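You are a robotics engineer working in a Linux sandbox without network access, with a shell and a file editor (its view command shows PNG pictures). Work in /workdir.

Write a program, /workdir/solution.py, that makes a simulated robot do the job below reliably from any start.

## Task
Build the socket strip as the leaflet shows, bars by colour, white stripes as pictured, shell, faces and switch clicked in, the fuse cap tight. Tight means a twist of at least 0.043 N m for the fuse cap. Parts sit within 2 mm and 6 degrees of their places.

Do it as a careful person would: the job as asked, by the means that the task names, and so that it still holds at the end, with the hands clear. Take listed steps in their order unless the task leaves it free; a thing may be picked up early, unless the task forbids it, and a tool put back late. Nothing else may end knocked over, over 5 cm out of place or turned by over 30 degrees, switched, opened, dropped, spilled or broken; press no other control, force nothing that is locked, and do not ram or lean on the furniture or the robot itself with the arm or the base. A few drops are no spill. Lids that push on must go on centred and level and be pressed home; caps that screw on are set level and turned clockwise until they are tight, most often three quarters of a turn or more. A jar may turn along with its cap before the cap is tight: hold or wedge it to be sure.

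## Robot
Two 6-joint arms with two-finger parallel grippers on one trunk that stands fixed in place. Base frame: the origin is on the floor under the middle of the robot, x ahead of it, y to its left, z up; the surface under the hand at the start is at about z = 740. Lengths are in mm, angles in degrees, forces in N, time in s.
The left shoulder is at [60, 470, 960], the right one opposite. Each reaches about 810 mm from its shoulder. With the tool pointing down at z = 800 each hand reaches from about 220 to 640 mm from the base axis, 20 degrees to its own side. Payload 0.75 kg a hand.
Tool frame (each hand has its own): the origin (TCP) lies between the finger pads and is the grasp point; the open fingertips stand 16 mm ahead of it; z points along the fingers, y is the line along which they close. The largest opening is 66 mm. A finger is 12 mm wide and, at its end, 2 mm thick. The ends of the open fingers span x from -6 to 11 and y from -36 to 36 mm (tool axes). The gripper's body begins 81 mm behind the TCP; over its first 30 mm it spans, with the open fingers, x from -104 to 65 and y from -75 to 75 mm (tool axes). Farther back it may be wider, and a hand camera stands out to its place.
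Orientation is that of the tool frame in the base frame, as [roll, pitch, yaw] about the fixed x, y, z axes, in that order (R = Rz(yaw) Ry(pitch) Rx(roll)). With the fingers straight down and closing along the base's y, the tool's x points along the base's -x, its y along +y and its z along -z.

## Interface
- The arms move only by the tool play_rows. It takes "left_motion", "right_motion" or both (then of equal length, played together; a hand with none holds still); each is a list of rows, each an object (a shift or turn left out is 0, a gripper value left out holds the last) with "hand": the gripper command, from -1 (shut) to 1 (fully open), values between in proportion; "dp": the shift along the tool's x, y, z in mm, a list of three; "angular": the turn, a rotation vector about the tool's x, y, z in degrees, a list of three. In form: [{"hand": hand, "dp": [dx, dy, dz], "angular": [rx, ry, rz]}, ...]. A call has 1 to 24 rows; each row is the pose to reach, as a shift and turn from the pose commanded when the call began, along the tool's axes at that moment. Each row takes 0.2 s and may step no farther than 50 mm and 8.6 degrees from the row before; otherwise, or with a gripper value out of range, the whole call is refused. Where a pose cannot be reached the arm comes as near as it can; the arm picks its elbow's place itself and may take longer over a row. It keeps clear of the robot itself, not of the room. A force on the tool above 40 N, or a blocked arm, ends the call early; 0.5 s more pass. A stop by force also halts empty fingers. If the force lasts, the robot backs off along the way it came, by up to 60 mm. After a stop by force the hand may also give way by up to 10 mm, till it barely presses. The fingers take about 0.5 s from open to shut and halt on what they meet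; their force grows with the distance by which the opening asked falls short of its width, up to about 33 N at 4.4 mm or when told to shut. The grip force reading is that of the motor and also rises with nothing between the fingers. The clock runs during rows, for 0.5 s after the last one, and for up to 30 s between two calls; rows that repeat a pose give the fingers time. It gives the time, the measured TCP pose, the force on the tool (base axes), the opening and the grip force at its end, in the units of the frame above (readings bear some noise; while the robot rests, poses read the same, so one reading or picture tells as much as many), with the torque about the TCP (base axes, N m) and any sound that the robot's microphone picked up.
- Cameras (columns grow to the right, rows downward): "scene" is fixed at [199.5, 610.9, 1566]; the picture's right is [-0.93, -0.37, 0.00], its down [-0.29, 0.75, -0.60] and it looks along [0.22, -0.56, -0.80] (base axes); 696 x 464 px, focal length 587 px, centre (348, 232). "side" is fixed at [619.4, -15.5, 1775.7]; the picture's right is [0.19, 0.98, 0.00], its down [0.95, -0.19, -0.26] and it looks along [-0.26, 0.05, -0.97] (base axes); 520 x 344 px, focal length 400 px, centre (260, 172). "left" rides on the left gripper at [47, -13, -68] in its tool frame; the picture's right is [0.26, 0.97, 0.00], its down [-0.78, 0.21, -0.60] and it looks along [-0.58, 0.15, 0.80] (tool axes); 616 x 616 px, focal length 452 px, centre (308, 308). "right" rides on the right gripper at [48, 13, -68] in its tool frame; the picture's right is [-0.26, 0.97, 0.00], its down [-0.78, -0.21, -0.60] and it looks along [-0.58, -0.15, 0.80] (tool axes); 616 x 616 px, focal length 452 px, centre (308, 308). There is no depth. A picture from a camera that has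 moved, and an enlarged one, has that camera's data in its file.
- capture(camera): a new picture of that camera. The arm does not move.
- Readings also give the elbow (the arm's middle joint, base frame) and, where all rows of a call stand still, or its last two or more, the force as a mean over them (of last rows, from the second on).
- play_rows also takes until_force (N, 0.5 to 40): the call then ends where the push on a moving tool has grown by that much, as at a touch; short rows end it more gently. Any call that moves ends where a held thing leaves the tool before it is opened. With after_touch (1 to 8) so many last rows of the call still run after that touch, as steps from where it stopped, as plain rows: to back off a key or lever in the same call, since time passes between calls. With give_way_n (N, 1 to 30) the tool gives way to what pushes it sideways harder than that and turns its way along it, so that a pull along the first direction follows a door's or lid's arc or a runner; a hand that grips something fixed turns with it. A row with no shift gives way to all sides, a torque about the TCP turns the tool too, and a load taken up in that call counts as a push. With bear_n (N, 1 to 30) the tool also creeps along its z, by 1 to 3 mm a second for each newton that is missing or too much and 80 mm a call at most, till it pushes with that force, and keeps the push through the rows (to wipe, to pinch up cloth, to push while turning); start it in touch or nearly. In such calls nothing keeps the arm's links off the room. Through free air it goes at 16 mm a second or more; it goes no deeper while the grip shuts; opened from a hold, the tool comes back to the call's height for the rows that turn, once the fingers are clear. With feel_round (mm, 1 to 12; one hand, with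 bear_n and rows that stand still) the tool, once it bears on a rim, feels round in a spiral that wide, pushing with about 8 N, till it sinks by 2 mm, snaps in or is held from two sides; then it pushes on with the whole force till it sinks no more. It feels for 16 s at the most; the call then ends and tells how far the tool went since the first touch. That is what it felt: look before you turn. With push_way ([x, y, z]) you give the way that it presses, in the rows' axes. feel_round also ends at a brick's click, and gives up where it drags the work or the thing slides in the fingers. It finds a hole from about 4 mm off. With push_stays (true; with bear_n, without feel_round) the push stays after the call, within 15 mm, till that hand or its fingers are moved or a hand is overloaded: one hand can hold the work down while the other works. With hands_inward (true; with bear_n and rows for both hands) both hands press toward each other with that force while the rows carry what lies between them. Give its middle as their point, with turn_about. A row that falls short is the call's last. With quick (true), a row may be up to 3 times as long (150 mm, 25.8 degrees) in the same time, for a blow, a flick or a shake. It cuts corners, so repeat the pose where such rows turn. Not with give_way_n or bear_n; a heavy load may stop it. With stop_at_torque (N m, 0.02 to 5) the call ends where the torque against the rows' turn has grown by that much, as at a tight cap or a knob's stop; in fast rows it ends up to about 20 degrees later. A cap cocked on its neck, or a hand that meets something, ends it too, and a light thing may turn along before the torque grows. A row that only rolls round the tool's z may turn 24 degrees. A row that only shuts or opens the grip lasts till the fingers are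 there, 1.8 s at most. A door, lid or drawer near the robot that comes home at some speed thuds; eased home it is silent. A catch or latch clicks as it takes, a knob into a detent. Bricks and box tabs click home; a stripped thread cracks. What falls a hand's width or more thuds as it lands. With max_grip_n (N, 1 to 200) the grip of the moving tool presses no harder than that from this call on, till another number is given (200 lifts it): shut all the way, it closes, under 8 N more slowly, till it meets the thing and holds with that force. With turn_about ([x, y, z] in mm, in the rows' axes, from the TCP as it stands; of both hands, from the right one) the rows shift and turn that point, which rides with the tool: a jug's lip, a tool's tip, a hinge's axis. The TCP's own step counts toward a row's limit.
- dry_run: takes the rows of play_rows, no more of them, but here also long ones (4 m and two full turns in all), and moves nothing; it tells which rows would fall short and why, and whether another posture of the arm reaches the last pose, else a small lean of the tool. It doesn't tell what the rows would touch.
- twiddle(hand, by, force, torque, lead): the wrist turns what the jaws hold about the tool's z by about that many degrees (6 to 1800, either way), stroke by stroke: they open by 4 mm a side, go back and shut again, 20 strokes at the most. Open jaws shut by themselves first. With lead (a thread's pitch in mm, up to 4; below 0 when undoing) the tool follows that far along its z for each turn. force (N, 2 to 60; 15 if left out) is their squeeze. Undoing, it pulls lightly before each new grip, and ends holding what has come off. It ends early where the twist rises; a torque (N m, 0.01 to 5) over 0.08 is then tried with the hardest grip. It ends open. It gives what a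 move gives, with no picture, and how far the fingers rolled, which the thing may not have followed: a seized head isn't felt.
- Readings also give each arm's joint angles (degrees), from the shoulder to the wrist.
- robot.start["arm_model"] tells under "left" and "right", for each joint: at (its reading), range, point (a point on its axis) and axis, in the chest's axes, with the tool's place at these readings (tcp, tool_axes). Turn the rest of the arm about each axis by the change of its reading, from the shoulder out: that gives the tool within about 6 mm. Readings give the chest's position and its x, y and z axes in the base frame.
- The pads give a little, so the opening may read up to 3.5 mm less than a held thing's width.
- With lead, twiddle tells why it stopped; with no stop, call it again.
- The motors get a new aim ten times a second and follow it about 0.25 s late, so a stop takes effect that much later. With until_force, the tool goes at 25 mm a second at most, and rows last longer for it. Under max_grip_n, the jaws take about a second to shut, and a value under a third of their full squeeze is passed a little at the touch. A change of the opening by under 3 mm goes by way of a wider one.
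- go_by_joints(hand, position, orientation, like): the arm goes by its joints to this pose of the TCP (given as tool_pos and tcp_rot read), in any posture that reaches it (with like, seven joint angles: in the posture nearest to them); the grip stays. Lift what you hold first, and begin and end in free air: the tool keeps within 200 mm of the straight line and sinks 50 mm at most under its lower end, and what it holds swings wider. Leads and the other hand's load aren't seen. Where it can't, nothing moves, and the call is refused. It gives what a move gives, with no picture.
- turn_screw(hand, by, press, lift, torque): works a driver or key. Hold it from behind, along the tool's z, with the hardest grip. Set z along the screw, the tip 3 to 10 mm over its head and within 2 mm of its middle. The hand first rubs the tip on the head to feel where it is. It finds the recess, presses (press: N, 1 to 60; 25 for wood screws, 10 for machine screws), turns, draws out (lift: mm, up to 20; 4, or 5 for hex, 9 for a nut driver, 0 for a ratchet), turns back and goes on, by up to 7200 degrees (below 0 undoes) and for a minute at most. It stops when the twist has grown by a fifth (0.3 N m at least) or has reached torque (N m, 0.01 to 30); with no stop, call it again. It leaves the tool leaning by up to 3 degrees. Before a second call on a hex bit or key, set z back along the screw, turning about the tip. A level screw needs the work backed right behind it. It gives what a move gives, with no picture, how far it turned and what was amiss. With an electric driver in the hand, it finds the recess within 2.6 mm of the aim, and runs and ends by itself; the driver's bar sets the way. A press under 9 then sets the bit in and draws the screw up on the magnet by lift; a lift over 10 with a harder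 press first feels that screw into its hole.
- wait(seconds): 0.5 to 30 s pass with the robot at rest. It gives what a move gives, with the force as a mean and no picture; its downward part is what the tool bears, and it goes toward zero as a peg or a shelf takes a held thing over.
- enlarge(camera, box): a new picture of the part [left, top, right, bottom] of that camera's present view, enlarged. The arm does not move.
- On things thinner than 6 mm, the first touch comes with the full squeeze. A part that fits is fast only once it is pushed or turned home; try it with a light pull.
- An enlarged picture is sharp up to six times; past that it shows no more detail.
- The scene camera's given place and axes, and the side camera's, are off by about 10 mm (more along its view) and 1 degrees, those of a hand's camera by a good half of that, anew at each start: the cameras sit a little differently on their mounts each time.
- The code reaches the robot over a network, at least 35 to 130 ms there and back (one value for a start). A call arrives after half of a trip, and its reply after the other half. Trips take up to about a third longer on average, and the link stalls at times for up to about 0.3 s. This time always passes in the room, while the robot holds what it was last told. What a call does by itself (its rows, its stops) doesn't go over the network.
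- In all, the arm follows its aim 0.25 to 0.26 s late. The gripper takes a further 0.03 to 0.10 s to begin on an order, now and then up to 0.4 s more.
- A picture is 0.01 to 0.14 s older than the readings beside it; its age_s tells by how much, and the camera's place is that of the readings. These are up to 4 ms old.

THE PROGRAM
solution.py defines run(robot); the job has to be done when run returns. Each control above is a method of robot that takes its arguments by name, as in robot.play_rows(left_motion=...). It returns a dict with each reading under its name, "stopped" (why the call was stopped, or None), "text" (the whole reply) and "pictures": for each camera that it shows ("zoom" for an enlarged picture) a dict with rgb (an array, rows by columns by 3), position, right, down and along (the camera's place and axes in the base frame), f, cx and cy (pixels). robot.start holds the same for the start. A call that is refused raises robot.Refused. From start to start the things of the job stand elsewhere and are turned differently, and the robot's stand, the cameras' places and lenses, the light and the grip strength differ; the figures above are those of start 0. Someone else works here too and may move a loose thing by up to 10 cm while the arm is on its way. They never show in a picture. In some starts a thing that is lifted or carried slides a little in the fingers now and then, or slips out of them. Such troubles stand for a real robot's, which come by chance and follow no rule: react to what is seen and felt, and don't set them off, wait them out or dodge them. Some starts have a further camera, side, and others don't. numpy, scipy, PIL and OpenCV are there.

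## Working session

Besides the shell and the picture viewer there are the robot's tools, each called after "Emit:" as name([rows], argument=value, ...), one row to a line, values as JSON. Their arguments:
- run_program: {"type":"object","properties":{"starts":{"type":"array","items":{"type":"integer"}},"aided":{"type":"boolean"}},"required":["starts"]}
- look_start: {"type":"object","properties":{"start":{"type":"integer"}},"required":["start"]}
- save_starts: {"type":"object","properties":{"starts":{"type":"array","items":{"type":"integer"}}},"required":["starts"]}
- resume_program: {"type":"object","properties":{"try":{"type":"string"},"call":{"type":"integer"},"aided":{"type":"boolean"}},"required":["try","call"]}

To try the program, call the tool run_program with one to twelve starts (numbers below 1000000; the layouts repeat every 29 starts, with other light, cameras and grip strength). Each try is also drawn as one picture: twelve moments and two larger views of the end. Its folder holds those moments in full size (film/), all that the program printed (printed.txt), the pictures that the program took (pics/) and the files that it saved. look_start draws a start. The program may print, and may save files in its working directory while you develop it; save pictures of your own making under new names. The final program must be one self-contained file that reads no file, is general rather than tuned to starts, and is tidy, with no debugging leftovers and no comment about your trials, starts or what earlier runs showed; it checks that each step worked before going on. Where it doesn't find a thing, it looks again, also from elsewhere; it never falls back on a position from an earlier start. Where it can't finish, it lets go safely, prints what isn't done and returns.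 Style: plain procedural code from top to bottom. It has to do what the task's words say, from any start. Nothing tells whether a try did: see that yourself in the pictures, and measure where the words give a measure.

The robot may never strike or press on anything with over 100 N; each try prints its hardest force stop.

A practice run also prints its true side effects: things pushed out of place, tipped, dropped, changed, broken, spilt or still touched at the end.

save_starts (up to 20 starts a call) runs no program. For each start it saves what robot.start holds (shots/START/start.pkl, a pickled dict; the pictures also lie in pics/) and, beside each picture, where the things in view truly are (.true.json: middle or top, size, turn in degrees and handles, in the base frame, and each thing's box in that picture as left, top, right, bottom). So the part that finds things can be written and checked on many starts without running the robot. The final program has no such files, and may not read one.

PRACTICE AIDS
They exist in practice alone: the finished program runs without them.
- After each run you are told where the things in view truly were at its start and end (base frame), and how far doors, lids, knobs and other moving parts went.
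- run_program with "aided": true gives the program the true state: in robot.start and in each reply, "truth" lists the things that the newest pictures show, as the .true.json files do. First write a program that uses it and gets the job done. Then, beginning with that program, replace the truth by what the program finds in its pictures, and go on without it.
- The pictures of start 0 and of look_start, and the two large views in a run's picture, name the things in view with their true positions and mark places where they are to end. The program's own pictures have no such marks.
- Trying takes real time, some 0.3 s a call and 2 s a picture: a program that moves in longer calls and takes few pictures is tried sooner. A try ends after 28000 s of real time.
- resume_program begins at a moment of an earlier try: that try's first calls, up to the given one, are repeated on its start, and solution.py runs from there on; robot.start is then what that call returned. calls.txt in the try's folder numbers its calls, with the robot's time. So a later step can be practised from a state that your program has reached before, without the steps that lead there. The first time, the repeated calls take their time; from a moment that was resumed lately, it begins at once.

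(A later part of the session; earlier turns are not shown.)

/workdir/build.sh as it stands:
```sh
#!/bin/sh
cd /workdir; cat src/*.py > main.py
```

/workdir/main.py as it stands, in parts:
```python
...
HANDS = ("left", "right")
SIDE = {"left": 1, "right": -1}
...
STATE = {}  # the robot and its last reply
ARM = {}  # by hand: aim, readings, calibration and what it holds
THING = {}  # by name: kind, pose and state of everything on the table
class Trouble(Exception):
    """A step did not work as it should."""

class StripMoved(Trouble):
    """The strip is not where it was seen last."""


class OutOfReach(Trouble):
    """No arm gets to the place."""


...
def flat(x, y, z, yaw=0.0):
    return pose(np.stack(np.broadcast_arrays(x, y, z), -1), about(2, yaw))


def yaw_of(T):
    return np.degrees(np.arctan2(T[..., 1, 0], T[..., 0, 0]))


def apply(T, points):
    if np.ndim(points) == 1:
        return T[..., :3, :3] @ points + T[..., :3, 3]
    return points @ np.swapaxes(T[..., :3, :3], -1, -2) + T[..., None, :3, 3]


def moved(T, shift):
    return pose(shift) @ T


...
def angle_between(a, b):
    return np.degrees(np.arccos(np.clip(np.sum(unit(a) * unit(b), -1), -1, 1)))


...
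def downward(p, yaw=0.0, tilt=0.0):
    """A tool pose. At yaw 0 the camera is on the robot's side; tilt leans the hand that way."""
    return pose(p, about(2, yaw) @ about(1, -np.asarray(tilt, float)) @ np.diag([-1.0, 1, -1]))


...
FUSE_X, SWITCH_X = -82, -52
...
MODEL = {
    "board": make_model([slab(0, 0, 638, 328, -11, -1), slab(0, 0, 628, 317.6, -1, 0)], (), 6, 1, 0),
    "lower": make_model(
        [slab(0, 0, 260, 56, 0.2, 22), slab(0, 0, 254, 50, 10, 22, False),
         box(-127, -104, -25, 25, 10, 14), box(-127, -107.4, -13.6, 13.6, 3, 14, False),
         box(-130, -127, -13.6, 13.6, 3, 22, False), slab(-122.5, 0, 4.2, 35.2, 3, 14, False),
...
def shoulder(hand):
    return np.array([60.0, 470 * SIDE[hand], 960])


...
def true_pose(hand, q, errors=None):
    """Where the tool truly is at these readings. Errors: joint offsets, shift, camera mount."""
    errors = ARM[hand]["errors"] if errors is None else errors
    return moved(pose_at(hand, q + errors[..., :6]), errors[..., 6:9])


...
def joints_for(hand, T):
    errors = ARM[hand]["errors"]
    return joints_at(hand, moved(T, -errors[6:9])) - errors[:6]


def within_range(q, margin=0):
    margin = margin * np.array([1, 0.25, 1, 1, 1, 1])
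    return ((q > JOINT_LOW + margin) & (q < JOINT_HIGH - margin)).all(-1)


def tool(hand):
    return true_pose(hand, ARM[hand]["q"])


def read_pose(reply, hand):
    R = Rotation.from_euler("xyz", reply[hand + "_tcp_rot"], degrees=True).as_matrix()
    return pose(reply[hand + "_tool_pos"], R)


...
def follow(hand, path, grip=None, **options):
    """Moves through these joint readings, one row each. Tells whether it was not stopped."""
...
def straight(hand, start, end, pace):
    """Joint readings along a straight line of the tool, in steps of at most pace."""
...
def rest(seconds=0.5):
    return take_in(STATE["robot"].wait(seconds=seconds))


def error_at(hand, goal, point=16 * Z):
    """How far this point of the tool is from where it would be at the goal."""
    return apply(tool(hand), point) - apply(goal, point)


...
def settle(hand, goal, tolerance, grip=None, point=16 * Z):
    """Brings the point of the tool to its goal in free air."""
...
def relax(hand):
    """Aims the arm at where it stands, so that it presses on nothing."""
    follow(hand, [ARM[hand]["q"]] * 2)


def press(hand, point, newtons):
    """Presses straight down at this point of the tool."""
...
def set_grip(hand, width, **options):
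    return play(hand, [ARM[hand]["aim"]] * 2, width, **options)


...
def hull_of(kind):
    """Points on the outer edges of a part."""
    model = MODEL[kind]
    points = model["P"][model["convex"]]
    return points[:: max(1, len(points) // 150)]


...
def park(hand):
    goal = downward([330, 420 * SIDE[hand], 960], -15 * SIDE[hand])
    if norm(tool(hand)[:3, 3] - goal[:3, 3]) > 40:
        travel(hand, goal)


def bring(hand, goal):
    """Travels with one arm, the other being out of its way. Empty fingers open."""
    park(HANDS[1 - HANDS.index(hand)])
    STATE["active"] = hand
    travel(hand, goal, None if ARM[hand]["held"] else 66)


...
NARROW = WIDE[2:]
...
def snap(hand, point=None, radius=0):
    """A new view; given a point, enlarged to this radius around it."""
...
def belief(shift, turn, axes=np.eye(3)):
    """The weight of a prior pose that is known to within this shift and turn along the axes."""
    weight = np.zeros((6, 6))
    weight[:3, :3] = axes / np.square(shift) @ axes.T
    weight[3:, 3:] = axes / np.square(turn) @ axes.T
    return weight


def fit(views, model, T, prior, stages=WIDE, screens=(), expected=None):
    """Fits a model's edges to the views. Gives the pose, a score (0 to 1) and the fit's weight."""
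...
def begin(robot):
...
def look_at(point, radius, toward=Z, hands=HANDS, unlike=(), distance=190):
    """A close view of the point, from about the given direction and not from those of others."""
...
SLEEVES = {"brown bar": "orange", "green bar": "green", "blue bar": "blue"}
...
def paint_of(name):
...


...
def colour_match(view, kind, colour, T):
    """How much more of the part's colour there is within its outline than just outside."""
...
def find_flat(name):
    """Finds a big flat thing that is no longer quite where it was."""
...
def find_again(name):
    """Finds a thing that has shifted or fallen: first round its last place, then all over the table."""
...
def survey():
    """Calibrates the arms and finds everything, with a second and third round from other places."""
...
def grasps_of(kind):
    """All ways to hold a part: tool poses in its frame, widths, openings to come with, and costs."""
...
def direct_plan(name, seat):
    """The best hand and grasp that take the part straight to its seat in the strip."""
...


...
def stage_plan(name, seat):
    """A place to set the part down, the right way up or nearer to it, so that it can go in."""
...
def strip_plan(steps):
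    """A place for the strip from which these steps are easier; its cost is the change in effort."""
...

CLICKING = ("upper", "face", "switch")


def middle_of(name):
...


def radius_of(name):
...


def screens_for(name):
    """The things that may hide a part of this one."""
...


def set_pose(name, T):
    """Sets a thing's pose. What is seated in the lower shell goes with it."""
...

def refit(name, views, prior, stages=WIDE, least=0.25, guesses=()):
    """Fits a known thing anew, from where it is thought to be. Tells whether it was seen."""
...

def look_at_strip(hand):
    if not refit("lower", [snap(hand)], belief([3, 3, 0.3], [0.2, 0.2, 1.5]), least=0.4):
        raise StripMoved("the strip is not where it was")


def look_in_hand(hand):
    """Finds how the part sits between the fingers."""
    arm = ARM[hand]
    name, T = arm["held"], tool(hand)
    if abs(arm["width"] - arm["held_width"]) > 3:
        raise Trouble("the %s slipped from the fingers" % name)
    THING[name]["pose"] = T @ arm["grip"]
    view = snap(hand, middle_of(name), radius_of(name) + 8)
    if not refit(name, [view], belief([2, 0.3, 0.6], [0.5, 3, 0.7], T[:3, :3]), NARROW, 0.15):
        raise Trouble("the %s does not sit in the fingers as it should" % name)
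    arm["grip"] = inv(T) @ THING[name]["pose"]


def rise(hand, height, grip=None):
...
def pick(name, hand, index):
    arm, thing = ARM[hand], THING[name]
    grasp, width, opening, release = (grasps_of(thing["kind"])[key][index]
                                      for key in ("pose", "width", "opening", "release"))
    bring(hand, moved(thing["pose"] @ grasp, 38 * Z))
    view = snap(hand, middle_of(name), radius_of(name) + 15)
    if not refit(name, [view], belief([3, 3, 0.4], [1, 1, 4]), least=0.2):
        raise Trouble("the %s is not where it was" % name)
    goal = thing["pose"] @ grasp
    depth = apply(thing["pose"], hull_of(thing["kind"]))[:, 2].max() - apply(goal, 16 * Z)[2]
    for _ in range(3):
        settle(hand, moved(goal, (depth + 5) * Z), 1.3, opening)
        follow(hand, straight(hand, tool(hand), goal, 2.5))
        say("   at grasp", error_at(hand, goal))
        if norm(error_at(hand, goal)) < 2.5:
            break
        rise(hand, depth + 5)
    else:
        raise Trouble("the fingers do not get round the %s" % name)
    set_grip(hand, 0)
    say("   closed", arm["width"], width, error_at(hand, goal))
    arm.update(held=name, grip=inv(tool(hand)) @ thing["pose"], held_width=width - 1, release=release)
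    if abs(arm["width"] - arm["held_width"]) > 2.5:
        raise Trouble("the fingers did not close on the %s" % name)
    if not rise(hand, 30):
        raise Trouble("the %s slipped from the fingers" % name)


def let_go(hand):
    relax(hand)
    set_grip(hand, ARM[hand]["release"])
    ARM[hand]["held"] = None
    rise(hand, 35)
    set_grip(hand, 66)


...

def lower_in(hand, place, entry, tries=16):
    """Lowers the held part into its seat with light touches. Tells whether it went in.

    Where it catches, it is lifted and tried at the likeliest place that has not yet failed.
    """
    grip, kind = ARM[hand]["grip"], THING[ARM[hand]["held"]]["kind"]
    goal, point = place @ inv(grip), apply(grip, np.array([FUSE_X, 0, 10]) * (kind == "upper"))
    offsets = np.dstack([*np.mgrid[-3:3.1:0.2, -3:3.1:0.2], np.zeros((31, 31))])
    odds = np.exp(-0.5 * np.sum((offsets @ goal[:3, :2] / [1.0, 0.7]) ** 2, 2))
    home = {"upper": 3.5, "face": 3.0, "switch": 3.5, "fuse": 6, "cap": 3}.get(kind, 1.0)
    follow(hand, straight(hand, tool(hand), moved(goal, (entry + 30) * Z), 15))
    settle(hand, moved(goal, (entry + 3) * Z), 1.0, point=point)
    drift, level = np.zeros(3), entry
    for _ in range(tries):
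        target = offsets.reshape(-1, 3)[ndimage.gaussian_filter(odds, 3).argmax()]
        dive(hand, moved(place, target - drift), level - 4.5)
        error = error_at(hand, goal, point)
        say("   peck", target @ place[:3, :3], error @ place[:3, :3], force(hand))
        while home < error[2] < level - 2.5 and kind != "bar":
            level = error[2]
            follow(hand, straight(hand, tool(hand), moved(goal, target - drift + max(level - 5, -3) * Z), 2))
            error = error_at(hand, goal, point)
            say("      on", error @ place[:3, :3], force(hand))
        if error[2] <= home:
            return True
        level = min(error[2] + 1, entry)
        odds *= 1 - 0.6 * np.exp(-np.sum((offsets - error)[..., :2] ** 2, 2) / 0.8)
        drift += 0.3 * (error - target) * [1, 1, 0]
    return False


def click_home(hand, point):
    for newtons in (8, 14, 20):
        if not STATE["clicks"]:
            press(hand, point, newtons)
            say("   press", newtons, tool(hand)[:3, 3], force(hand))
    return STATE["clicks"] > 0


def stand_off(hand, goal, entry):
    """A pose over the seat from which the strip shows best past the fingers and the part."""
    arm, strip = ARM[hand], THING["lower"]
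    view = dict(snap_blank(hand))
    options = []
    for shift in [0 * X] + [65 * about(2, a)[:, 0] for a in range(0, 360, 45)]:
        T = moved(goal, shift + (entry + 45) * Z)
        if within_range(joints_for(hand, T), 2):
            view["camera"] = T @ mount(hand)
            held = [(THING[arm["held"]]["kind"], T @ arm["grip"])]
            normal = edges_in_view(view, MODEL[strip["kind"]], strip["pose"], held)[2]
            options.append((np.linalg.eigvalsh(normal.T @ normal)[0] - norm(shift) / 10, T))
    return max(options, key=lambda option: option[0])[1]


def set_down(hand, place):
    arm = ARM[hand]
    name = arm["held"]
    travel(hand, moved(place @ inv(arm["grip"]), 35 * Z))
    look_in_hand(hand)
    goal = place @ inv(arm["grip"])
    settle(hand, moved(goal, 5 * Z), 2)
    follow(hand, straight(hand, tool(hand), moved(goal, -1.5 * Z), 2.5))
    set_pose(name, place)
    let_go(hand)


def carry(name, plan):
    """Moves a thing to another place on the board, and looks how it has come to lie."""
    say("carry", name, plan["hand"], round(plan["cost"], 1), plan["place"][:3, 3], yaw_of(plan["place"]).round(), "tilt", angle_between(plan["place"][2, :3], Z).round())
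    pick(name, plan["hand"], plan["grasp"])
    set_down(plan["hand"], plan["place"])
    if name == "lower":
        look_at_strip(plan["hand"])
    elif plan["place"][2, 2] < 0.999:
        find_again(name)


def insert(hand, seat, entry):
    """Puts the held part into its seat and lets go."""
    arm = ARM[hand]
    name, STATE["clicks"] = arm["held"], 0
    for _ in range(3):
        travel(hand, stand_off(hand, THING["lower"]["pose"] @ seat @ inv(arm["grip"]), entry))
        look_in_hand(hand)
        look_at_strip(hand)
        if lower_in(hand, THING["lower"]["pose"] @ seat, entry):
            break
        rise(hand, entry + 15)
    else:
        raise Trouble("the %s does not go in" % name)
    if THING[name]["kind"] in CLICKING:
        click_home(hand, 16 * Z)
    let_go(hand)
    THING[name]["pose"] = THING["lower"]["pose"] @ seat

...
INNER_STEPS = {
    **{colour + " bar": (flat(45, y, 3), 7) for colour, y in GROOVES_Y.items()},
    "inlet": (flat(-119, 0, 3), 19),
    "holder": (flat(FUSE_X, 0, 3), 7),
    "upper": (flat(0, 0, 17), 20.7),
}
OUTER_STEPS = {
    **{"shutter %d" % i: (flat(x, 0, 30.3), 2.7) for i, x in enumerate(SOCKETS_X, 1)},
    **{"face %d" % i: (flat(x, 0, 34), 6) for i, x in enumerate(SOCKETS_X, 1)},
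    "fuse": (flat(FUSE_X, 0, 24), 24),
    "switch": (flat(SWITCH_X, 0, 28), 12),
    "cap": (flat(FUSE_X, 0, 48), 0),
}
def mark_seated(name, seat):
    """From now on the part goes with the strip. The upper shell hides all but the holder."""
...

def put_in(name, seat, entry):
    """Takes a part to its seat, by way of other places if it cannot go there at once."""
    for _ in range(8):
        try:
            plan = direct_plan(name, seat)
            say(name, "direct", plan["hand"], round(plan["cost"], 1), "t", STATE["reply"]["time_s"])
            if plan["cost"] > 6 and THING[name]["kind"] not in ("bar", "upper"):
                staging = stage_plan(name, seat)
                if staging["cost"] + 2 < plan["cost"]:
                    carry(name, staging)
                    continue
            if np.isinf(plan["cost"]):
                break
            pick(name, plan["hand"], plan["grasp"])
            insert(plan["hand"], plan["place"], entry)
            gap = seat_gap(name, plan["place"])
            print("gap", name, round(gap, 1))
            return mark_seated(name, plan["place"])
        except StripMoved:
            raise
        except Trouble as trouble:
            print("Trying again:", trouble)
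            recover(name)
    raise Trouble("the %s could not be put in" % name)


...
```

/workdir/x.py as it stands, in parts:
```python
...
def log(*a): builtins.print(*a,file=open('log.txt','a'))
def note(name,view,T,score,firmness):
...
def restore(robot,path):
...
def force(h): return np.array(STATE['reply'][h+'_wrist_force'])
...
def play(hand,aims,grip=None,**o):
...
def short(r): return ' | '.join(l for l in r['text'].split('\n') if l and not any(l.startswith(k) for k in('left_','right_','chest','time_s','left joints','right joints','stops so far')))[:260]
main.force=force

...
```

```bash
cd /workdir; cat runs/029_start14/log.txt | cut -c1-200
```

```text
pressed [-0.3  0.6  0.9] q6 82.6 lag -0.05 [ 2.4  2.9 10.2] [-0.11, 0.04, 0.0] 16.9 [(809.0, 134.0), (780.0, -60.0)]
grip [ 3.1 -4.1 -9.8] q6 -100.1 lag 0.07 [-0.8 -1.3  0.2] [0.01, -0.13, 0.02] 16.6 [(809.0, 135.0), (780.0, -60.0)]
20 [  2.5  -4.5 -10.1] q6 -80.5 lag 0.5 [0.8 0.8 0.1] [-0.03, 0.04, 0.04] 16.6 [(809.0, 116.0), (780.0, -60.0)]
40 [  2.   -4.9 -10.4] q6 -60.5 lag 0.55 [2.  2.1 1.6] [-0.09, 0.03, 0.05] 16.6 [(809.0, 96.0), (780.0, -60.0)]
60 [  1.8  -5.4 -10.5] q6 -40.4 lag 0.45 [2.2 1.7 1.4] [-0.08, 0.04, 0.04] 16.6 [(809.0, 76.0), (780.0, -60.0)]
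80 [  1.5  -6.  -10.5] q6 -20.7 lag 0.71 [-0.6 -1.1 -0.3] [-0.01, -0.05, 0.04] 16.6 [(809.0, 56.0), (780.0, -60.0)]
100 [  1.3  -6.4 -10.6] q6 -0.4 lag 0.36 [-1.6 -0.2 -0.6] [0.13, -0.02, 0.02] 16.6 [(809.0, 36.0), (780.0, -60.0)]
120 [  0.6  -6.6 -10.3] q6 19.7 lag 0.35 [-3.2 -3.6  0. ] [0.12, -0.01, 0.04] 16.6 [(809.0, 16.0), (780.0, -60.0)]
140 [-0.1 -6.8 -9.6] q6 39.5 lag 0.52 [-3.8 -3.1  0.2] [0.15, -0.02, 0.05] 16.6 [(810.0, -3.0), (780.0, -60.0)]
160 [-0.7 -6.3 -9.5] q6 59.8 lag 0.21 [-1.5 -0.9  0.2] [0.09, 0.02, 0.05] 16.6 [(810.0, -23.0), (780.0, -60.0)]
180 [-1.  -5.5 -9.5] q6 79.6 lag 0.38 [-1.5 -0.6 -0.1] [0.06, 0.0, 0.04] 16.6 [(809.0, -43.0), (780.0, -60.0)]
200 [ -1.1  -4.9 -10.5] q6 99.4 lag 0.56 [1.5 3.7 0.1] [0.09, 0.03, 0.05] 16.6 [(809.0, -63.0), (780.0, -60.0)]
grip [  1.   -5.4 -10.7] q6 -99.6 lag -0.37 [1.7 3.  1.7] [-0.07, 0.02, -0.02] 17.2 [(808.0, -63.0), (780.0, -59.0)]
220 [  0.9  -5.9 -10.6] q6 -80.7 lag 0.68 [0.8 0.1 0.3] [0.02, -0.03, 0.05] 17.2 [(808.0, -82.0), (780.0, -59.0)]
240 [  1.3  -5.8 -10.7] q6 -60.4 lag 0.44 [-1.  -0.5  1. ] [0.1, -0.07, 0.06] 17.2 [(808.0, -103.0), (780.0, -59.0)]
260 [  1.5  -5.8 -10.7] q6 -40.5 lag 0.5 [0.4 0.5 0.3] [-0.01, 0.01, 0.04] 17.2 [(808.0, -123.0), (780.0, -59.0)]
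280 [  1.5  -5.7 -10.6] q6 -20.5 lag 0.48 [ 0.1 -0.1 -0.3] [0.01, -0.01, 0.09] 17.2 [(809.0, -143.0), (780.0, -59.0)]
300 [  1.5  -6.  -10.6] q6 -0.6 lag 0.59 [-0.5 -0.5  0.1] [0.12, 0.02, 0.0] 17.1 [(809.0, -163.0), (780.0, -59.0)]
320 [  1.4  -6.  -10.6] q6 19.6 lag 0.37 [-1.5 -0.9  1.1] [0.16, 0.03, 0.02] 17.1 [(808.0, 176.0), (780.0, -59.0)]
340 [  1.2  -6.1 -10.6] q6 39.6 lag 0.39 [-1.6 -0.1  0.1] [0.13, 0.01, 0.04] 17.1 [(808.0, 156.0), (780.0, -59.0)]
360 [  0.7  -5.9 -10.8] q6 59.7 lag 0.33 [-0.9 -1.6  0.8] [0.14, -0.01, 0.01] 17.1 [(808.0, 136.0), (780.0, -59.0)]
380 [  0.6  -5.8 -10.8] q6 79.4 lag 0.63 [-1.1 -0.2  1.1] [0.13, 0.01, 0.03] 17.1 [(808.0, 116.0), (780.0, -59.0)]
400 [  0.8  -5.2 -11.1] q6 99.4 lag 0.59 [2.  1.9 1.6] [-0.03, 0.06, 0.05] 17.1 [(808.0, 96.0), (780.0, -59.0)]
grip [  2.4  -6.1 -11.9] q6 -99.9 lag -0.1 [-1.3 -0.1 -0.9] [0.01, -0.01, -0.01] 16.9 [(808.0, 97.0), (780.0, -59.0)]
420 [  1.9  -5.5 -12.2] q6 -80.5 lag 0.5 [1.5 2.4 0.2] [0.0, 0.03, 0.07] 16.9 [(808.0, 77.0), (780.0, -59.0)]
440 [  2.1  -6.2 -12.2] q6 -60.7 lag 0.68 [1.3 2.1 0.5] [-0.04, -0.03, 0.02] 16.9 [(808.0, 58.0), (780.0, -59.0)]
460 [  2.3  -6.7 -11.8] q6 -40.7 lag 0.66 [-1.2 -1.7 -0.2] [0.01, -0.06, 0.04] 16.9 [(808.0, 38.0), (780.0, -59.0)]
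480 [  2.   -6.5 -11.3] q6 -20.5 lag 0.47 [-1.2 -1.3 -0.3] [-0.01, -0.01, 0.04] 16.9 [(808.0, 18.0), (780.0, -59.0)]
500 [  1.5  -6.1 -10.9] q6 -0.4 lag 0.36 [0.6 0.7 0. ] [-0.07, 0.02, 0.06] 16.9 [(809.0, -1.0), (780.0, -59.0)]
520 [  1.1  -6.2 -11. ] q6 19.5 lag 0.55 [2.3 1.9 0.6] [-0.09, 0.01, 0.08] 16.8 [(809.0, -20.0), (780.0, -59.0)]
540 [  0.6  -5.9 -11.7] q6 39.6 lag 0.39 [1.5 2.1 0.5] [-0.08, 0.07, 0.06] 16.8 [(808.0, -40.0), (780.0, -59.0)]
560 [  0.3  -5.7 -11.6] q6 59.6 lag 0.4 [1.2 2.5 0.3] [-0.05, -0.02, 0.07] 16.8 [(808.0, -60.0), (780.0, -59.0)]
580 [  0.4  -5.7 -10.9] q6 79.5 lag 0.51 [-0.3 -0.1 -0.6] [0.04, -0.08, 0.04] 16.8 [(809.0, -80.0), (780.0, -59.0)]
600 [  0.3  -5.6 -12.5] q6 99.5 lag 0.54 [2.  2.4 1.5] [-0.01, -0.01, 0.07] 16.8 [(807.0, -100.0), (780.0, -59.0)]
grip [  2.3  -6.9 -12.2] q6 -99.6 lag -0.36 [-3.  -2.7  0.2] [0.05, -0.05, -0.02] 16.7 [(807.0, -99.0), (780.0, -59.0)]
620 [  1.1  -6.3 -12.6] q6 -80.6 lag 0.6 [1.8 1.1 0.1] [-0.09, 0.07, 0.06] 16.7 [(807.0, -118.0), (780.0, -59.0)]
640 [  2.1  -6.6 -12.6] q6 -60.5 lag 0.51 [-1.6 -0.9  0.7] [0.05, -0.03, 0.05] 16.7 [(807.0, -139.0), (780.0, -59.0)]
660 [  1.9  -6.7 -12.3] q6 -40.5 lag 0.52 [1.9 1.3 0.5] [-0.1, 0.07, 0.07] 16.7 [(807.0, -159.0), (780.0, -59.0)]
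680 [  1.4  -6.7 -12.6] q6 -20.4 lag 0.39 [1.9 1.5 0.9] [-0.03, 0.04, 0.1] 16.7 [(807.0, -179.0), (780.0, -59.0)]
700 [  1.1  -6.8 -11.5] q6 -0.6 lag 0.58 [-1.3 -0.4 -0.2] [0.0, 0.04, 0.08] 16.7 [(808.0, 161.0), (780.0, -59.0)]
720 [  0.7  -6.3 -11.6] q6 19.5 lag 0.51 [1.7 1.9 0.3] [-0.07, -0.02, 0.09] 16.7 [(808.0, 141.0), (780.0, -59.0)]
740 [  0.6  -6.7 -12. ] q6 39.3 lag 0.75 [2.1 2.8 1.3] [-0.04, 0.02, 0.12] 17.1 [(807.0, 131.0), (780.0, -59.0)]
760 [  0.3  -7.1 -12.3] q6 59.2 lag 0.82 [-1.7 -2.6  0.3] [0.07, -0.04, 0.15] 16.5 [(807.0, 131.0), (780.0, -59.0)]
780 [ -1.1  -8.1 -12.1] q6 79.2 lag 0.77 [-2.6 -1.9 -0.3] [-0.05, -0.02, 0.13] 16.3 [(807.0, 131.0), (780.0, -59.0)]
800 [ -4.5  -8.  -12.2] q6 99.8 lag 0.17 [-1.   2.9  0.7] [-0.02, 0.06, 0.1] 14.4 [(807.0, 132.0), (780.0, -59.0)]
```

```bash
cd /workdir; cat > solution.py <<'E'
import sys; sys.path.insert(0,'/workdir')
from x import *
def run(robot):
    restore(robot,'/workdir/runs/027_start14/state_capon.pkl')
    h='right'; goal=THING['lower']['pose']@flat(FUSE_X,0,48)
    def tw(r): return round(-1000*np.dot(r[h+'_wrist_torque'],read_pose(r,h)[:3,2]))
    def st(tag):
        r=STATE['reply']; t={t['name']:t for t in r.get('truth',[])}
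        log(tag,apply(inv(goal),apply(tool(h),16*Z)),'lag',(ARM[h]['aim']-ARM[h]['q'])[5].round(2),force(h),tw(r),[tw(rest()) for _ in range(3)],ARM[h]['width'],r[h+'_grasp_force'],[(t[k]['centre'],t[k]['yaw']) for k in('fuse cap','upper shell') if k in t])
    st('start'); log(STATE['reply']['text'])
    e=np.eye(6)[5]*(-SIDE[h]); q=ARM[h]['q'].copy()
    for k in range(4):
        relax(h); set_grip(h,26); b=q.copy(); b[5]=-105*e[5]
        follow(h,[b,b]); set_grip(h,0,max_grip_n=15); st('grip')
        for i in range(7):
            a=ARM[h]['aim']; main.play(h,[a+e*7.5*j for j in(1,2,3,4,4,4)]); st(str(210*k+30*i+30))
    for g in (8,20,26,200):
        relax(h); set_grip(h,26); b=q.copy(); b[5]=-105*e[5]
        follow(h,[b,b]); set_grip(h,0,max_grip_n=g); st('grip %d'%g)
        for i in range(2):
            a=ARM[h]['aim']; main.play(h,[a+e*5*j for j in(1,2,3,4,4,4)]); st(str(i))
E
```

```text
(no output)
```

Emit:
resume_program(try="027_start14", call=505, aided=true)

```text
start 14: the program ran to its end; ended at 1207 s after 204 calls; force stops 0; side effects: st knob is still touched; picture: runs/030_start14/film.png
truly, at the start (base frame, mm): lower shell middle [509.0, -30.0, 762.0], turned -90.0 degrees; brown contact bar middle [359.0, 187.0, 764.0], turned -90.0 degrees; green contact bar middle [394.0, 187.0, 764.0], turned -90.0 degrees; blue contact bar middle [429.0, 187.0, 764.0], turned -90.0 degrees; power inlet middle [323.0, -46.0, 763.0], turned 139.0 degrees; fuse holder middle [483.0, 218.0, 773.0], turned -59.0 degrees; ceramic fuse middle [357.0, -200.0, 769.0], turned -90.0 degrees; safety shutter middle [336.0, 45.0, 757.0], turned -150.0 degrees; safety shutter middle [453.0, -252.0, 757.0], turned 83.0 degrees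; safety shutter middle [292.0, -99.0, 746.0], turned -112.0 degrees; upper shell middle [414.0, -30.0, 762.0], turned -90.0 degrees; switch button middle [370.0, -383.0, 752.0], turned 43.0 degrees; fuse cap middle [357.0, -315.0, 758.0], turned 90.0 degrees; socket face middle [603.0, -154.0, 758.0], turned -156.0 degrees; socket face middle [580.0, -342.0, 758.0], turned -13.0 degrees; socket face middle [631.0, -240.0, 758.0], turned -58.0 degrees
truly, at the end (base frame, mm): lower shell middle [429.0, -89.0, 762.0], turned -61.0 degrees; fuse holder middle [388.0, -18.0, 779.0], turned 25.0 degrees; upper shell middle [429.0, -89.0, 780.0], turned -61.0 degrees; switch button middle [403.0, -43.0, 792.0], turned 72.0 degrees; fuse cap middle [388.0, -19.0, 809.0], turned 129.0 degrees; socket face middle [426.0, -84.0, 793.0], turned -61.0 degrees; socket face middle [475.0, -171.0, 793.0], turned -60.0 degrees; socket face middle [451.0, -128.0, 793.0], turned -61.0 degrees; grey work board middle [479.0, -30.0, 752.0], turned -90.0 degrees; folded white t-shirt middle [493.0, 466.0, 769.0], turned -89.0 degrees; folded white t-shirt middle [510.0, 471.0, 749.0], turned -91.0 degrees; card tray left inner wall middle [449.0, -418.0, 741.0], turned to 0.0 degrees (shut 90.0, open 0.0); socket strip leaflet middle [816.0, 44.0, 873.0], turned -93.0 degrees; card tray left wall top middle [449.0, -455.0, 741.0], turned to 0.0 degrees (shut 90.0, open 0.0)
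truly, parts that move: card tray left inner wall turns from 90 (shut) to 0 (open) degrees: 0 at the start, 0 to 0 on the way, 0 at the end; card tray left wall top turns from 90 (shut) to 0 (open) degrees: 0 at the start, 0 to 0 on the way, 0 at the end
```

```bash
cd /workdir; cat runs/030_start14/log.txt | grep -v '^left_' | cut -c1-200
```

```text
start [0.3 0.2 6.6] lag 0.03 [-2.3 -5.   2.9] 30 [59, 58, 19] 16.9 23.4 [([388.0, -17.0, 809.0], 134.0), ([429.0, -88.0, 780.0], -60.0)]
time_s: 942.8
right_tool_pos: [388.3, -17.6, 824.1]
right_tcp_rot: [179.4, -2.5, 149.8]
right_wrist_force: [-3.3, -3.9, 2.8]
right_mean force: [-3.17, -4.51, 2.79]
right_wrist_torque: [-0.06, -0.02, 0.02]
right_gripper_width: 16.9
right_grasp_force: 23.1
right_joint angles: [53.1, 50.4, 0.0, 55.4, 2.7, 74.0, 82.6]
right_elbow: [222.0, -254.9, 1103.4]
chest position: [0.1, 0.1, 960.2]
chest axes: [[1.0, 0.0, 0.0], [0.0, 1.0, 0.0], [0.0, 0.0, 1.0]]
grip [-0.2  1.8  7.3] lag -0.27 [-1.2 -2.1  4.6] -34 [-31, -15, 6] 17.0 12.9 [([389.0, -15.0, 809.0], 135.0), ([429.0, -88.0, 780.0], -60.0)]
30 [0.2 1.5 7.4] lag 0.58 [-1.1 -2.   1. ] 80 [44, 6, 76] 17.0 13.1 [([389.0, -15.0, 809.0], 107.0), ([429.0, -88.0, 780.0], -60.0)]
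60 [0.  1.4 7.1] lag 0.3 [-0.6 -0.7  3.4] 56 [36, 15, 36] 17.0 13.5 [([389.0, -15.0, 809.0], 77.0), ([429.0, -88.0, 780.0], -61.0)]
90 [-0.2  1.4  7.2] lag 0.44 [-2.2 -3.3  1.3] 42 [52, 71, 41] 17.0 13.0 [([390.0, -15.0, 809.0], 47.0), ([429.0, -87.0, 780.0], -61.0)]
120 [-0.2  1.2  7.2] lag 0.37 [-1.6 -2.3  0.7] 98 [49, 60, 59] 17.0 13.1 [([390.0, -15.0, 809.0], 17.0), ([429.0, -87.0, 780.0], -61.0)]
150 [-0.6  1.5  7. ] lag 0.43 [-1.5 -3.4  2.5] 41 [70, 48, 51] 17.0 12.9 [([391.0, -15.0, 809.0], -12.0), ([429.0, -87.0, 780.0], -61.0)]
180 [-0.7  1.7  6.9] lag 0.56 [-1.3 -1.7  1.3] 69 [39, 50, 51] 16.9 12.5 [([391.0, -16.0, 809.0], -42.0), ([429.0, -87.0, 780.0], -61.0)]
210 [-1.3  2.2  6.5] lag 0.35 [ 0.5 -0.3  3.2] 62 [22, 53, 45] 16.9 12.7 [([390.0, -16.0, 808.0], -72.0), ([430.0, -87.0, 780.0], -61.0)]
grip [ 0.8 -0.3  5.7] lag -0.19 [ 3.3  6.3 -0.2] -21 [-13, 18, -21] 17.3 13.3 [([389.0, -17.0, 809.0], -71.0), ([429.0, -87.0, 780.0], -61.0)]
240 [ 0.8 -0.3  6.4] lag 0.51 [0.2 0.8 0.1] 44 [-7, 62, 23] 17.4 13.5 [([389.0, -18.0, 810.0], -100.0), ([429.0, -87.0, 780.0], -61.0)]
270 [ 0.8 -0.7  6.7] lag 0.2 [-0.1  1.4 -0.5] 50 [40, 30, 60] 17.4 12.7 [([388.0, -18.0, 810.0], -130.0), ([429.0, -88.0, 780.0], -60.0)]
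300 [ 0.6 -0.7  8.7] lag 0.2 [ 0.9  2.5 -1.5] 19 [30, 48, 7] 17.4 13.4 [([388.0, -18.0, 812.0], -160.0), ([429.0, -88.0, 780.0], -60.0)]
330 [-0.2 -0.6  9.1] lag 0.42 [ 1.5  0.8 -0.7] 27 [69, 27, 39] 17.4 12.6 [([388.0, -17.0, 812.0], 170.0), ([429.0, -88.0, 780.0], -60.0)]
360 [-0.1 -0.   9.9] lag 0.27 [ 0.6  2.4 -0.4] 27 [36, 40, 78] 17.4 12.9 [([388.0, -17.0, 813.0], 140.0), ([429.0, -88.0, 780.0], -60.0)]
390 [-0.3  0.7 10.3] lag 0.28 [ 1.9  4.2 -0.3] 46 [27, 58, 27] 17.4 13.4 [([389.0, -16.0, 814.0], 110.0), ([429.0, -88.0, 780.0], -60.0)]
420 [-0.1  0.3 10.3] lag 0.26 [ 0.2  1.2 -1.5] 63 [33, 52, 31] 17.4 12.7 [([389.0, -16.0, 814.0], 80.0), ([429.0, -88.0, 780.0], -60.0)]
grip [-0.4  1.8  6.5] lag -0.34 [0.2 1.8 3.4] -34 [6, -4, -43] 17.1 14.0 [([390.0, -16.0, 807.0], 81.0), ([429.0, -88.0, 780.0], -61.0)]
450 [0.1 1.9 6.5] lag 0.59 [-1.  -1.3  1.4] 50 [70, 40, 31] 17.1 13.6 [([390.0, -16.0, 808.0], 52.0), ([430.0, -88.0, 780.0], -61.0)]
480 [0.1 2.  6.5] lag 0.19 [-0.7 -1.2  2. ] 49 [29, 59, 70] 17.1 13.5 [([390.0, -16.0, 807.0], 21.0), ([430.0, -88.0, 780.0], -61.0)]
510 [0.2 2.2 6.7] lag 0.27 [-0.7 -1.2  1.2] 60 [40, 48, 61] 17.1 13.6 [([390.0, -16.0, 807.0], -9.0), ([430.0, -88.0, 780.0], -61.0)]
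540 [0.5 1.8 6.6] lag 0.45 [-2.5 -3.1  0.9] 63 [43, 62, 12] 17.1 13.5 [([390.0, -16.0, 807.0], -38.0), ([430.0, -88.0, 780.0], -61.0)]
570 [0.4 2.4 6.2] lag 0.48 [1.5 3.3 5.3] 84 [66, 56, 46] 17.1 13.5 [([390.0, -16.0, 807.0], -68.0), ([430.0, -88.0, 780.0], -61.0)]
600 [0.8 2.1 6.3] lag 0.56 [-0.6 -0.5  1.3] 69 [80, 70, 29] 17.1 13.6 [([390.0, -16.0, 807.0], -98.0), ([430.0, -88.0, 780.0], -61.0)]
630 [1.1 1.7 6.3] lag 0.44 [-2.8 -3.9  0. ] 53 [63, 12, 62] 17.1 13.6 [([390.0, -17.0, 807.0], -128.0), ([430.0, -88.0, 780.0], -61.0)]
grip [ 0.7 -0.5  6.2] lag -0.39 [ 0.9  1.  -0.3] 16 [-53, -21, -62] 17.0 14.0 [([389.0, -18.0, 807.0], -128.0), ([429.0, -88.0, 780.0], -60.0)]
660 [-0.3  0.1  6.5] lag 0.63 [3.6 3.4 1.3] 51 [71, 60, 31] 17.0 13.6 [([389.0, -17.0, 808.0], -157.0), ([429.0, -88.0, 780.0], -60.0)]
690 [-0.2 -0.2  7.6] lag 0.3 [ 0.6  0.8 -0.8] 54 [44, 12, 24] 17.0 14.1 [([388.0, -17.0, 809.0], 173.0), ([429.0, -88.0, 780.0], -60.0)]
720 [-0.2 -0.6  8.7] lag 0.44 [-0.8 -2.4 -1.9] 55 [84, 115, 93] 17.1 13.6 [([388.0, -17.0, 810.0], 144.0), ([429.0, -88.0, 780.0], -60.0)]
750 [-0.2  0.1  9.2] lag 0.26 [-0.1  0.  -0.9] 131 [111, 89, 122] 17.4 14.0 [([388.0, -17.0, 810.0], 130.0), ([429.0, -88.0, 780.0], -60.0)]
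780 [-0.7  0.7  9.6] lag 0.58 [ 3.8  3.4 -0.8] 106 [117, 117, 108] 17.3 14.4 [([388.0, -16.0, 811.0], 130.0), ([429.0, -88.0, 780.0], -60.0)]
810 [-0.8  0.4  9.1] lag 0.49 [ 4.1  4.  -0.8] 138 [81, 111, 122] 17.4 14.1 [([387.0, -16.0, 810.0], 130.0), ([429.0, -88.0, 780.0], -60.0)]
840 [-1.1 -0.5  9.5] lag 0.3 [ 1.8  1.1 -0.3] 130 [97, 128, 79] 17.4 13.8 [([388.0, -17.0, 811.0], 130.0), ([429.0, -88.0, 780.0], -60.0)]
grip 8 [0.6 1.8 6. ] lag -0.31 [0.6 1.4 2.3] 16 [16, -44, -33] 17.6 6.7 [([389.0, -16.0, 807.0], 134.0), ([429.0, -88.0, 780.0], -61.0)]
0 [1.2 1.4 6.1] lag 0.63 [-2.6 -5.   0. ] 131 [91, 111, 92] 17.6 6.4 [([389.0, -16.0, 807.0], 130.0), ([429.0, -88.0, 780.0], -61.0)]
1 [3.1 1.8 6.2] lag 0.37 [-2.5 -4.9  2.1] 91 [111, 90, 61] 16.9 7.0 [([389.0, -15.0, 807.0], 130.0), ([429.0, -88.0, 780.0], -61.0)]
grip 20 [-1.   0.1  5.7] lag -0.39 [3.  5.2 0. ] -22 [-31, -2, -21] 17.0 19.6 [([389.0, -16.0, 807.0], 132.0), ([429.0, -88.0, 780.0], -61.0)]
0 [-1.8 -1.2  6.7] lag 0.53 [-0.5  0.   0.8] 227 [206, 205, 164] 16.9 19.1 [([388.0, -17.0, 807.0], 129.0), ([429.0, -88.0, 780.0], -61.0)]
1 [-2.3 -0.1  7.2] lag 0.67 [ 4.5  4.4 -0.4] 119 [110, 169, 149] 17.2 19.2 [([388.0, -17.0, 808.0], 129.0), ([429.0, -88.0, 780.0], -61.0)]
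grip 26 [-0.1  0.3  6. ] lag -0.52 [-3.7 -4.5  0. ] -49 [-30, -1, -39] 17.2 23.2 [([389.0, -17.0, 807.0], 132.0), ([429.0, -88.0, 780.0], -61.0)]
0 [-0.   0.4  5.9] lag 0.75 [-3.2 -4.2  0.8] 262 [220, 233, 262] 17.2 23.2 [([389.0, -16.0, 807.0], 128.0), ([429.0, -88.0, 780.0], -61.0)]
1 [0.3 0.9 6.1] lag 0.36 [-2.1 -4.6  0.7] 162 [133, 163, 153] 17.2 23.4 [([389.0, -16.0, 807.0], 129.0), ([429.0, -88.0, 780.0], -61.0)]
grip 200 [ 0.1 -1.2  5.7] lag -0.46 [4.  4.9 0.6] -8 [-37, -25, -35] 17.0 22.4 [([389.0, -18.0, 807.0], 132.0), ([429.0, -88.0, 780.0], -61.0)]
0 [-0.3 -1.5  6.4] lag 0.77 [-0.7  0.1 -0.1] 208 [215, 214, 203] 16.9 23.2 [([388.0, -18.0, 808.0], 128.0), ([429.0, -88.0, 780.0], -61.0)]
1 [ 0.2 -1.5  7.4] lag 0.42 [ 1.7  2.  -0.6] 93 [143, 145, 124] 16.9 22.9 [([388.0, -19.0, 809.0], 129.0), ([429.0, -88.0, 780.0], -61.0)]
```

```bash
cd /workdir; python3 - <<'E'
def sub(f,a,b,n=1):
    s=open(f).read(); assert a in s,(f,a); open(f,'w').write(s.replace(a,b,n))
def cut(f,a,b,new):
    s=open(f).read(); i=s.index(a); j=s.index(b,i) if b else len(s); open(f,'w').write(s[:i]+new+s[j:])
cut('src/10_geometry.py','class StripMoved','class OutOfReach','')
H='src/80_handling.py'
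cut(H,'def look_at_strip','def look_in_hand','''def sees_strip(view):
    """Brings the strip's pose up to date. If it is not where it was, it is searched for."""
    if refit("lower", [view], belief([3, 3, 0.3], [0.2, 0.2, 1.5]), least=0.38):
        return True
    find_flat("lower")
    return False


def holds(hand):
    arm = ARM[hand]
    return bool(arm["held"]) and abs(arm["width"] - arm["held_width"]) < min(3, arm["held_width"] / 2)


''')
sub(H,'''    if abs(arm["width"] - arm["held_width"]) > 3:
        raise Trouble("the %s slipped from the fingers" % name)
    THING''','''    if not holds(hand):
        raise Trouble("the %s slipped from the fingers" % name)
    THING''')
cut(H,'    arm.update(held=name','def let_go','''    arm.update(held=name, grip=inv(tool(hand)) @ thing["pose"], held_width=width - 1, release=release,
               origin=thing["pose"])
    if not holds(hand):
        arm["release"] = max(opening, arm["width"] + 4)
        let_go(hand)
        raise Trouble("the fingers did not close on the %s" % name)
    if not rise(hand, 30) or not holds(hand):
        raise Trouble("the %s slipped from the fingers" % name)


''')
sub(H,'def lower_in(hand, place, entry, tries=16)','def lower_in(hand, place, entry, tries=12)')
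sub(H,'''        if error[2] <= home:
            return True
''','''        if not holds(hand):
            raise Trouble("the %s slipped from the fingers" % ARM[hand]["held"])
        if error[2] <= home:
            return True
''')
cut(H,'def click_home','def stand_off','''def click_home(hand):
    """Presses the held part down, harder and harder, until its catch is heard."""
    for newtons in (8, 14, 20):
        if not STATE["clicks"]:
            press(hand, 16 * Z, newtons)
            say("   press", newtons, tool(hand)[:3, 3], force(hand))


def twist(hand, readings):
    """The torque against the wrist's clockwise turn, as the mean of some readings."""
    replies = [rest() for _ in range(readings)]
    return -np.mean([read_pose(reply, hand)[:3, 2] @ reply[hand + "_wrist_torque"] for reply in replies])


def screw_down(hand, place):
    """Turns the cap stroke by stroke until the twist has risen. Tells whether it did.

    The grip is so light that the fingers slip on the tight cap and spare its thread.
    """
    clockwise, idle = -SIDE[hand] * np.eye(6)[5], []
    q = joints_for(hand, downward(place[:3, 3] + 22 * Z))
    q[5] = -120 * clockwise[5]
    goal = true_pose(hand, q)
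    for stroke in range(8):
        relax(hand)
        set_grip(hand, 27)
        follow(hand, [joints_for(hand, moved(goal, 3 * Z))])
        settle(hand, goal, 1.0)
        set_grip(hand, 0, max_grip_n=20)
        if not holds(hand):
            return False
        follow(hand, straight(hand, tool(hand), moved(goal, -(2.5 + stroke / 4) * Z), 2))
        for _ in range(6):
            play(hand, ARM[hand]["aim"] + np.arange(8, 41, 8)[:, None] * clockwise)
            now = twist(hand, 2)
            say("   twist", stroke, round(1000 * now), error_at(hand, goal), force(hand), ARM[hand]["width"])
            if len(idle) > 3 and now > np.median(idle) + 0.035:
                extra = twist(hand, 10) - np.median(idle)
                say("   extra", round(1000 * extra))
                if extra > TIGHT + 0.015:
                    return True
            idle.append(now)
    return False


''')
sub(H,'CLICKING = ("upper", "face", "switch")','CLICKING = ("upper", "face", "switch")\nTIGHT = 0.043  # N m')
cut(H,'def set_down',None,'''def set_down(hand, place):
    """Puts the held thing on the table; a bar or the fuse goes back into its stand."""
    arm = ARM[hand]
    name = arm["held"]
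    bring(hand, moved(place @ inv(arm["grip"]), 45 * Z))
    look_in_hand(hand)
    goal = place @ inv(arm["grip"])
    if THING[name]["kind"] in ("bar", "fuse") and place[2, 2] > 0.9:
        lower_in(hand, place, 7 if name in SLEEVES else 11)
    else:
        settle(hand, moved(goal, 5 * Z), 2)
        follow(hand, straight(hand, tool(hand), moved(goal, -1.5 * Z), 2.5))
    set_pose(name, place)
    let_go(hand)


def carry(name, plan):
    """Moves a thing to another place on the board, and looks how it has come to lie."""
    say("carry", name, plan["hand"], round(plan["cost"], 1), plan["place"][:3, 3], yaw_of(plan["place"]).round(), "tilt", angle_between(plan["place"][2, :3], Z).round())
    pick(name, plan["hand"], plan["grasp"])
    set_down(plan["hand"], plan["place"])
    if name == "lower":
        sees_strip(snap(plan["hand"]))
    elif plan["place"][2, 2] < 0.999:
        find_again(name)


def insert(hand, seat, entry):
    """Puts the held part into its seat and lets go. Tells whether it was clicked or screwed fast."""
    arm = ARM[hand]
    name, STATE["clicks"] = arm["held"], 0
    for round_ in range(6):
        goal = THING["lower"]["pose"] @ seat @ inv(arm["grip"])
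        if not within_range(joints_for(hand, goal), 1):
            raise OutOfReach("the seat of the %s is out of reach" % name)
        bring(hand, stand_off(hand, goal, entry))
        look_in_hand(hand)
        if sees_strip(snap(hand)):
            if lower_in(hand, THING["lower"]["pose"] @ seat, entry):
                break
            rise(hand, entry + 15)
            if round_ % 2:
                find_flat("lower")
    else:
        raise Trouble("the %s does not go in" % name)
    place = THING[name]["pose"] = THING["lower"]["pose"] @ seat
    if THING[name]["kind"] in CLICKING:
        click_home(hand)
    fast = screw_down(hand, place) if name == "cap" else STATE["clicks"] > 0
    let_go(hand)
    return fast


def seat_gap(name, seat, views):
    """Looks from a new side how far the part's highest corner stands above its place in the seat."""
    thing, strip = THING[name], THING["lower"]
    across = strip["pose"][:3, 1] * np.sign(strip["pose"][:3, 1] @ (shoulder(STATE["active"]) - middle_of(name)))
    view = look_at(middle_of(name), radius_of(name) + 40, Z + 0.8 * across, unlike=views, distance=200)
    views.append(view)
    if not sees_strip(view):
        thing["pose"] = strip["pose"] @ seat
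        return np.inf
    place = strip["pose"] @ seat
    kind, prior, found = thing["kind"], belief([0.7, 0.4, 2], [2, 2, 1], place[:3, :3]), []
    for height in (0, 2.5, 5, 7.5):
        T, score, _ = fit([view], MODEL[kind], moved(place, height * Z), prior, NARROW, screens_for(name))
        found.append((score + colour_match(view, kind, paint_of(name), T) - 0.005 * height, T))
    value, T = max(found, key=lambda pair: pair[0])
    note(name, view, T, value, np.eye(6))
    say("   gap", np.round([100 * v for v, _ in found]), (apply(T, hull_of(kind)) - apply(place, hull_of(kind)))[:, 2].max().round(1))
    if value < 0.22:
        return np.inf
    thing["pose"] = T
    return (apply(T, hull_of(kind)) - apply(place, hull_of(kind)))[:, 2].max()


def looks_seated(name, seat):
    views = []
    return any(seat_gap(name, seat, views) < 1.7 for _ in range(3))


def free_hands():
    """Puts back what a hand still holds."""
    rest()
    for hand in HANDS:
        arm = ARM[hand]
        if holds(hand):
            try:
                set_down(hand, arm["origin"])
            except Trouble:
                if holds(hand) and bring(hand, moved(arm["origin"] @ inv(arm["grip"]), 4 * Z)) is None:
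                    let_go(hand)
        arm["held"] = None


def recover(name):
    """Frees the hands and finds the part anew."""
    free_hands()
    find_again(name)


''')
J='src/90_job.py'
sub(J,'(flat(FUSE_X, 0, 48), 0)','(flat(FUSE_X, 0, 48), 10)')
sub(H,'"fuse": 6, "cap": 3}','"fuse": 6, "cap": 3.5}')
cut(J,'def put_in',None,'''def discourage(name, plan):
    """Makes the grasp of this plan, and those like it, less welcome."""
    turns = grasps_of(THING[name]["kind"])["pose"][:, :3, :3]
    alike = np.sum(turns * turns[plan["grasp"]], (1, 2)) > 2.7
    failed = THING[name].setdefault("failed", {})
    failed[plan["hand"]] = failed.get(plan["hand"], 0) + alike


def place_strip(steps, gain=3):
    """Moves the strip if these steps become that much easier by it."""
    for _ in range(3):
        plan = strip_plan(steps)
        say("strip plan", plan["cost"])
        try:
            return carry("lower", plan) if plan["cost"] < -gain else None
        except Trouble as trouble:
            print("Trying again:", trouble)
            recover("lower")


def put_in(name, seat, entry):
    """Takes a part to its seat, by way of other places if it cannot go there at once."""
    kind = THING[name]["kind"]
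    for _ in range(9):
        plan = direct_plan(name, seat)
        say(name, "direct", plan["hand"], round(plan["cost"], 1), "t", STATE["reply"]["time_s"])
        staging = stage_plan(name, seat) if plan["cost"] > 6 and kind not in ("bar", "upper") else plan
        try:
            if staging["cost"] + 2 < plan["cost"]:
                plan = staging
                carry(name, plan)
            elif np.isinf(plan["cost"]):
                place_strip({name: (seat, entry)}, 0)
            else:
                pick(name, plan["hand"], plan["grasp"])
                fast = insert(plan["hand"], plan["place"], entry)
                if fast or (looks_seated(name, plan["place"]) and kind not in (*CLICKING, "cap")):
                    return mark_seated(name, plan["place"])
                print("Trying again: the %s is not home" % name)
        except Trouble as trouble:
            print("Trying again:", trouble)
            discourage(name, plan)
            recover(name)
    raise Trouble("the %s could not be put in" % name)


def run(robot):
    begin(robot)
    open_steps = [*INNER_STEPS, *OUTER_STEPS]
    try:
        survey()
        checkpoint("survey")
        for steps in (INNER_STEPS, OUTER_STEPS):
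            place_strip(steps)
            for name, (seat, entry) in steps.items():
                put_in(name, seat, entry)
                open_steps.remove(name)
                checkpoint(name)
    except (Trouble, robot.Refused) as trouble:
        print("Stopped:", trouble)
    with suppress(Trouble, robot.Refused):
        free_hands()
        for hand in HANDS:
            park(hand)
    print("Not done: " + ", ".join(open_steps) if open_steps else "The socket strip is built.")
''')
sub('x.py','main.force=force','main.force=force; main.checkpoint=dump')
E
./build.sh; cat > solution.py <<'E'
import sys; sys.path.insert(0,'/workdir')
from x import *
E
python3 -c "import solution; print(solution.run)"; python3 -m pyflakes main.py 2>/dev/null | grep -v "'say'\|'note'\|'force'" | head
```

```text
<function run at 0x7f0d3b18a840>
```

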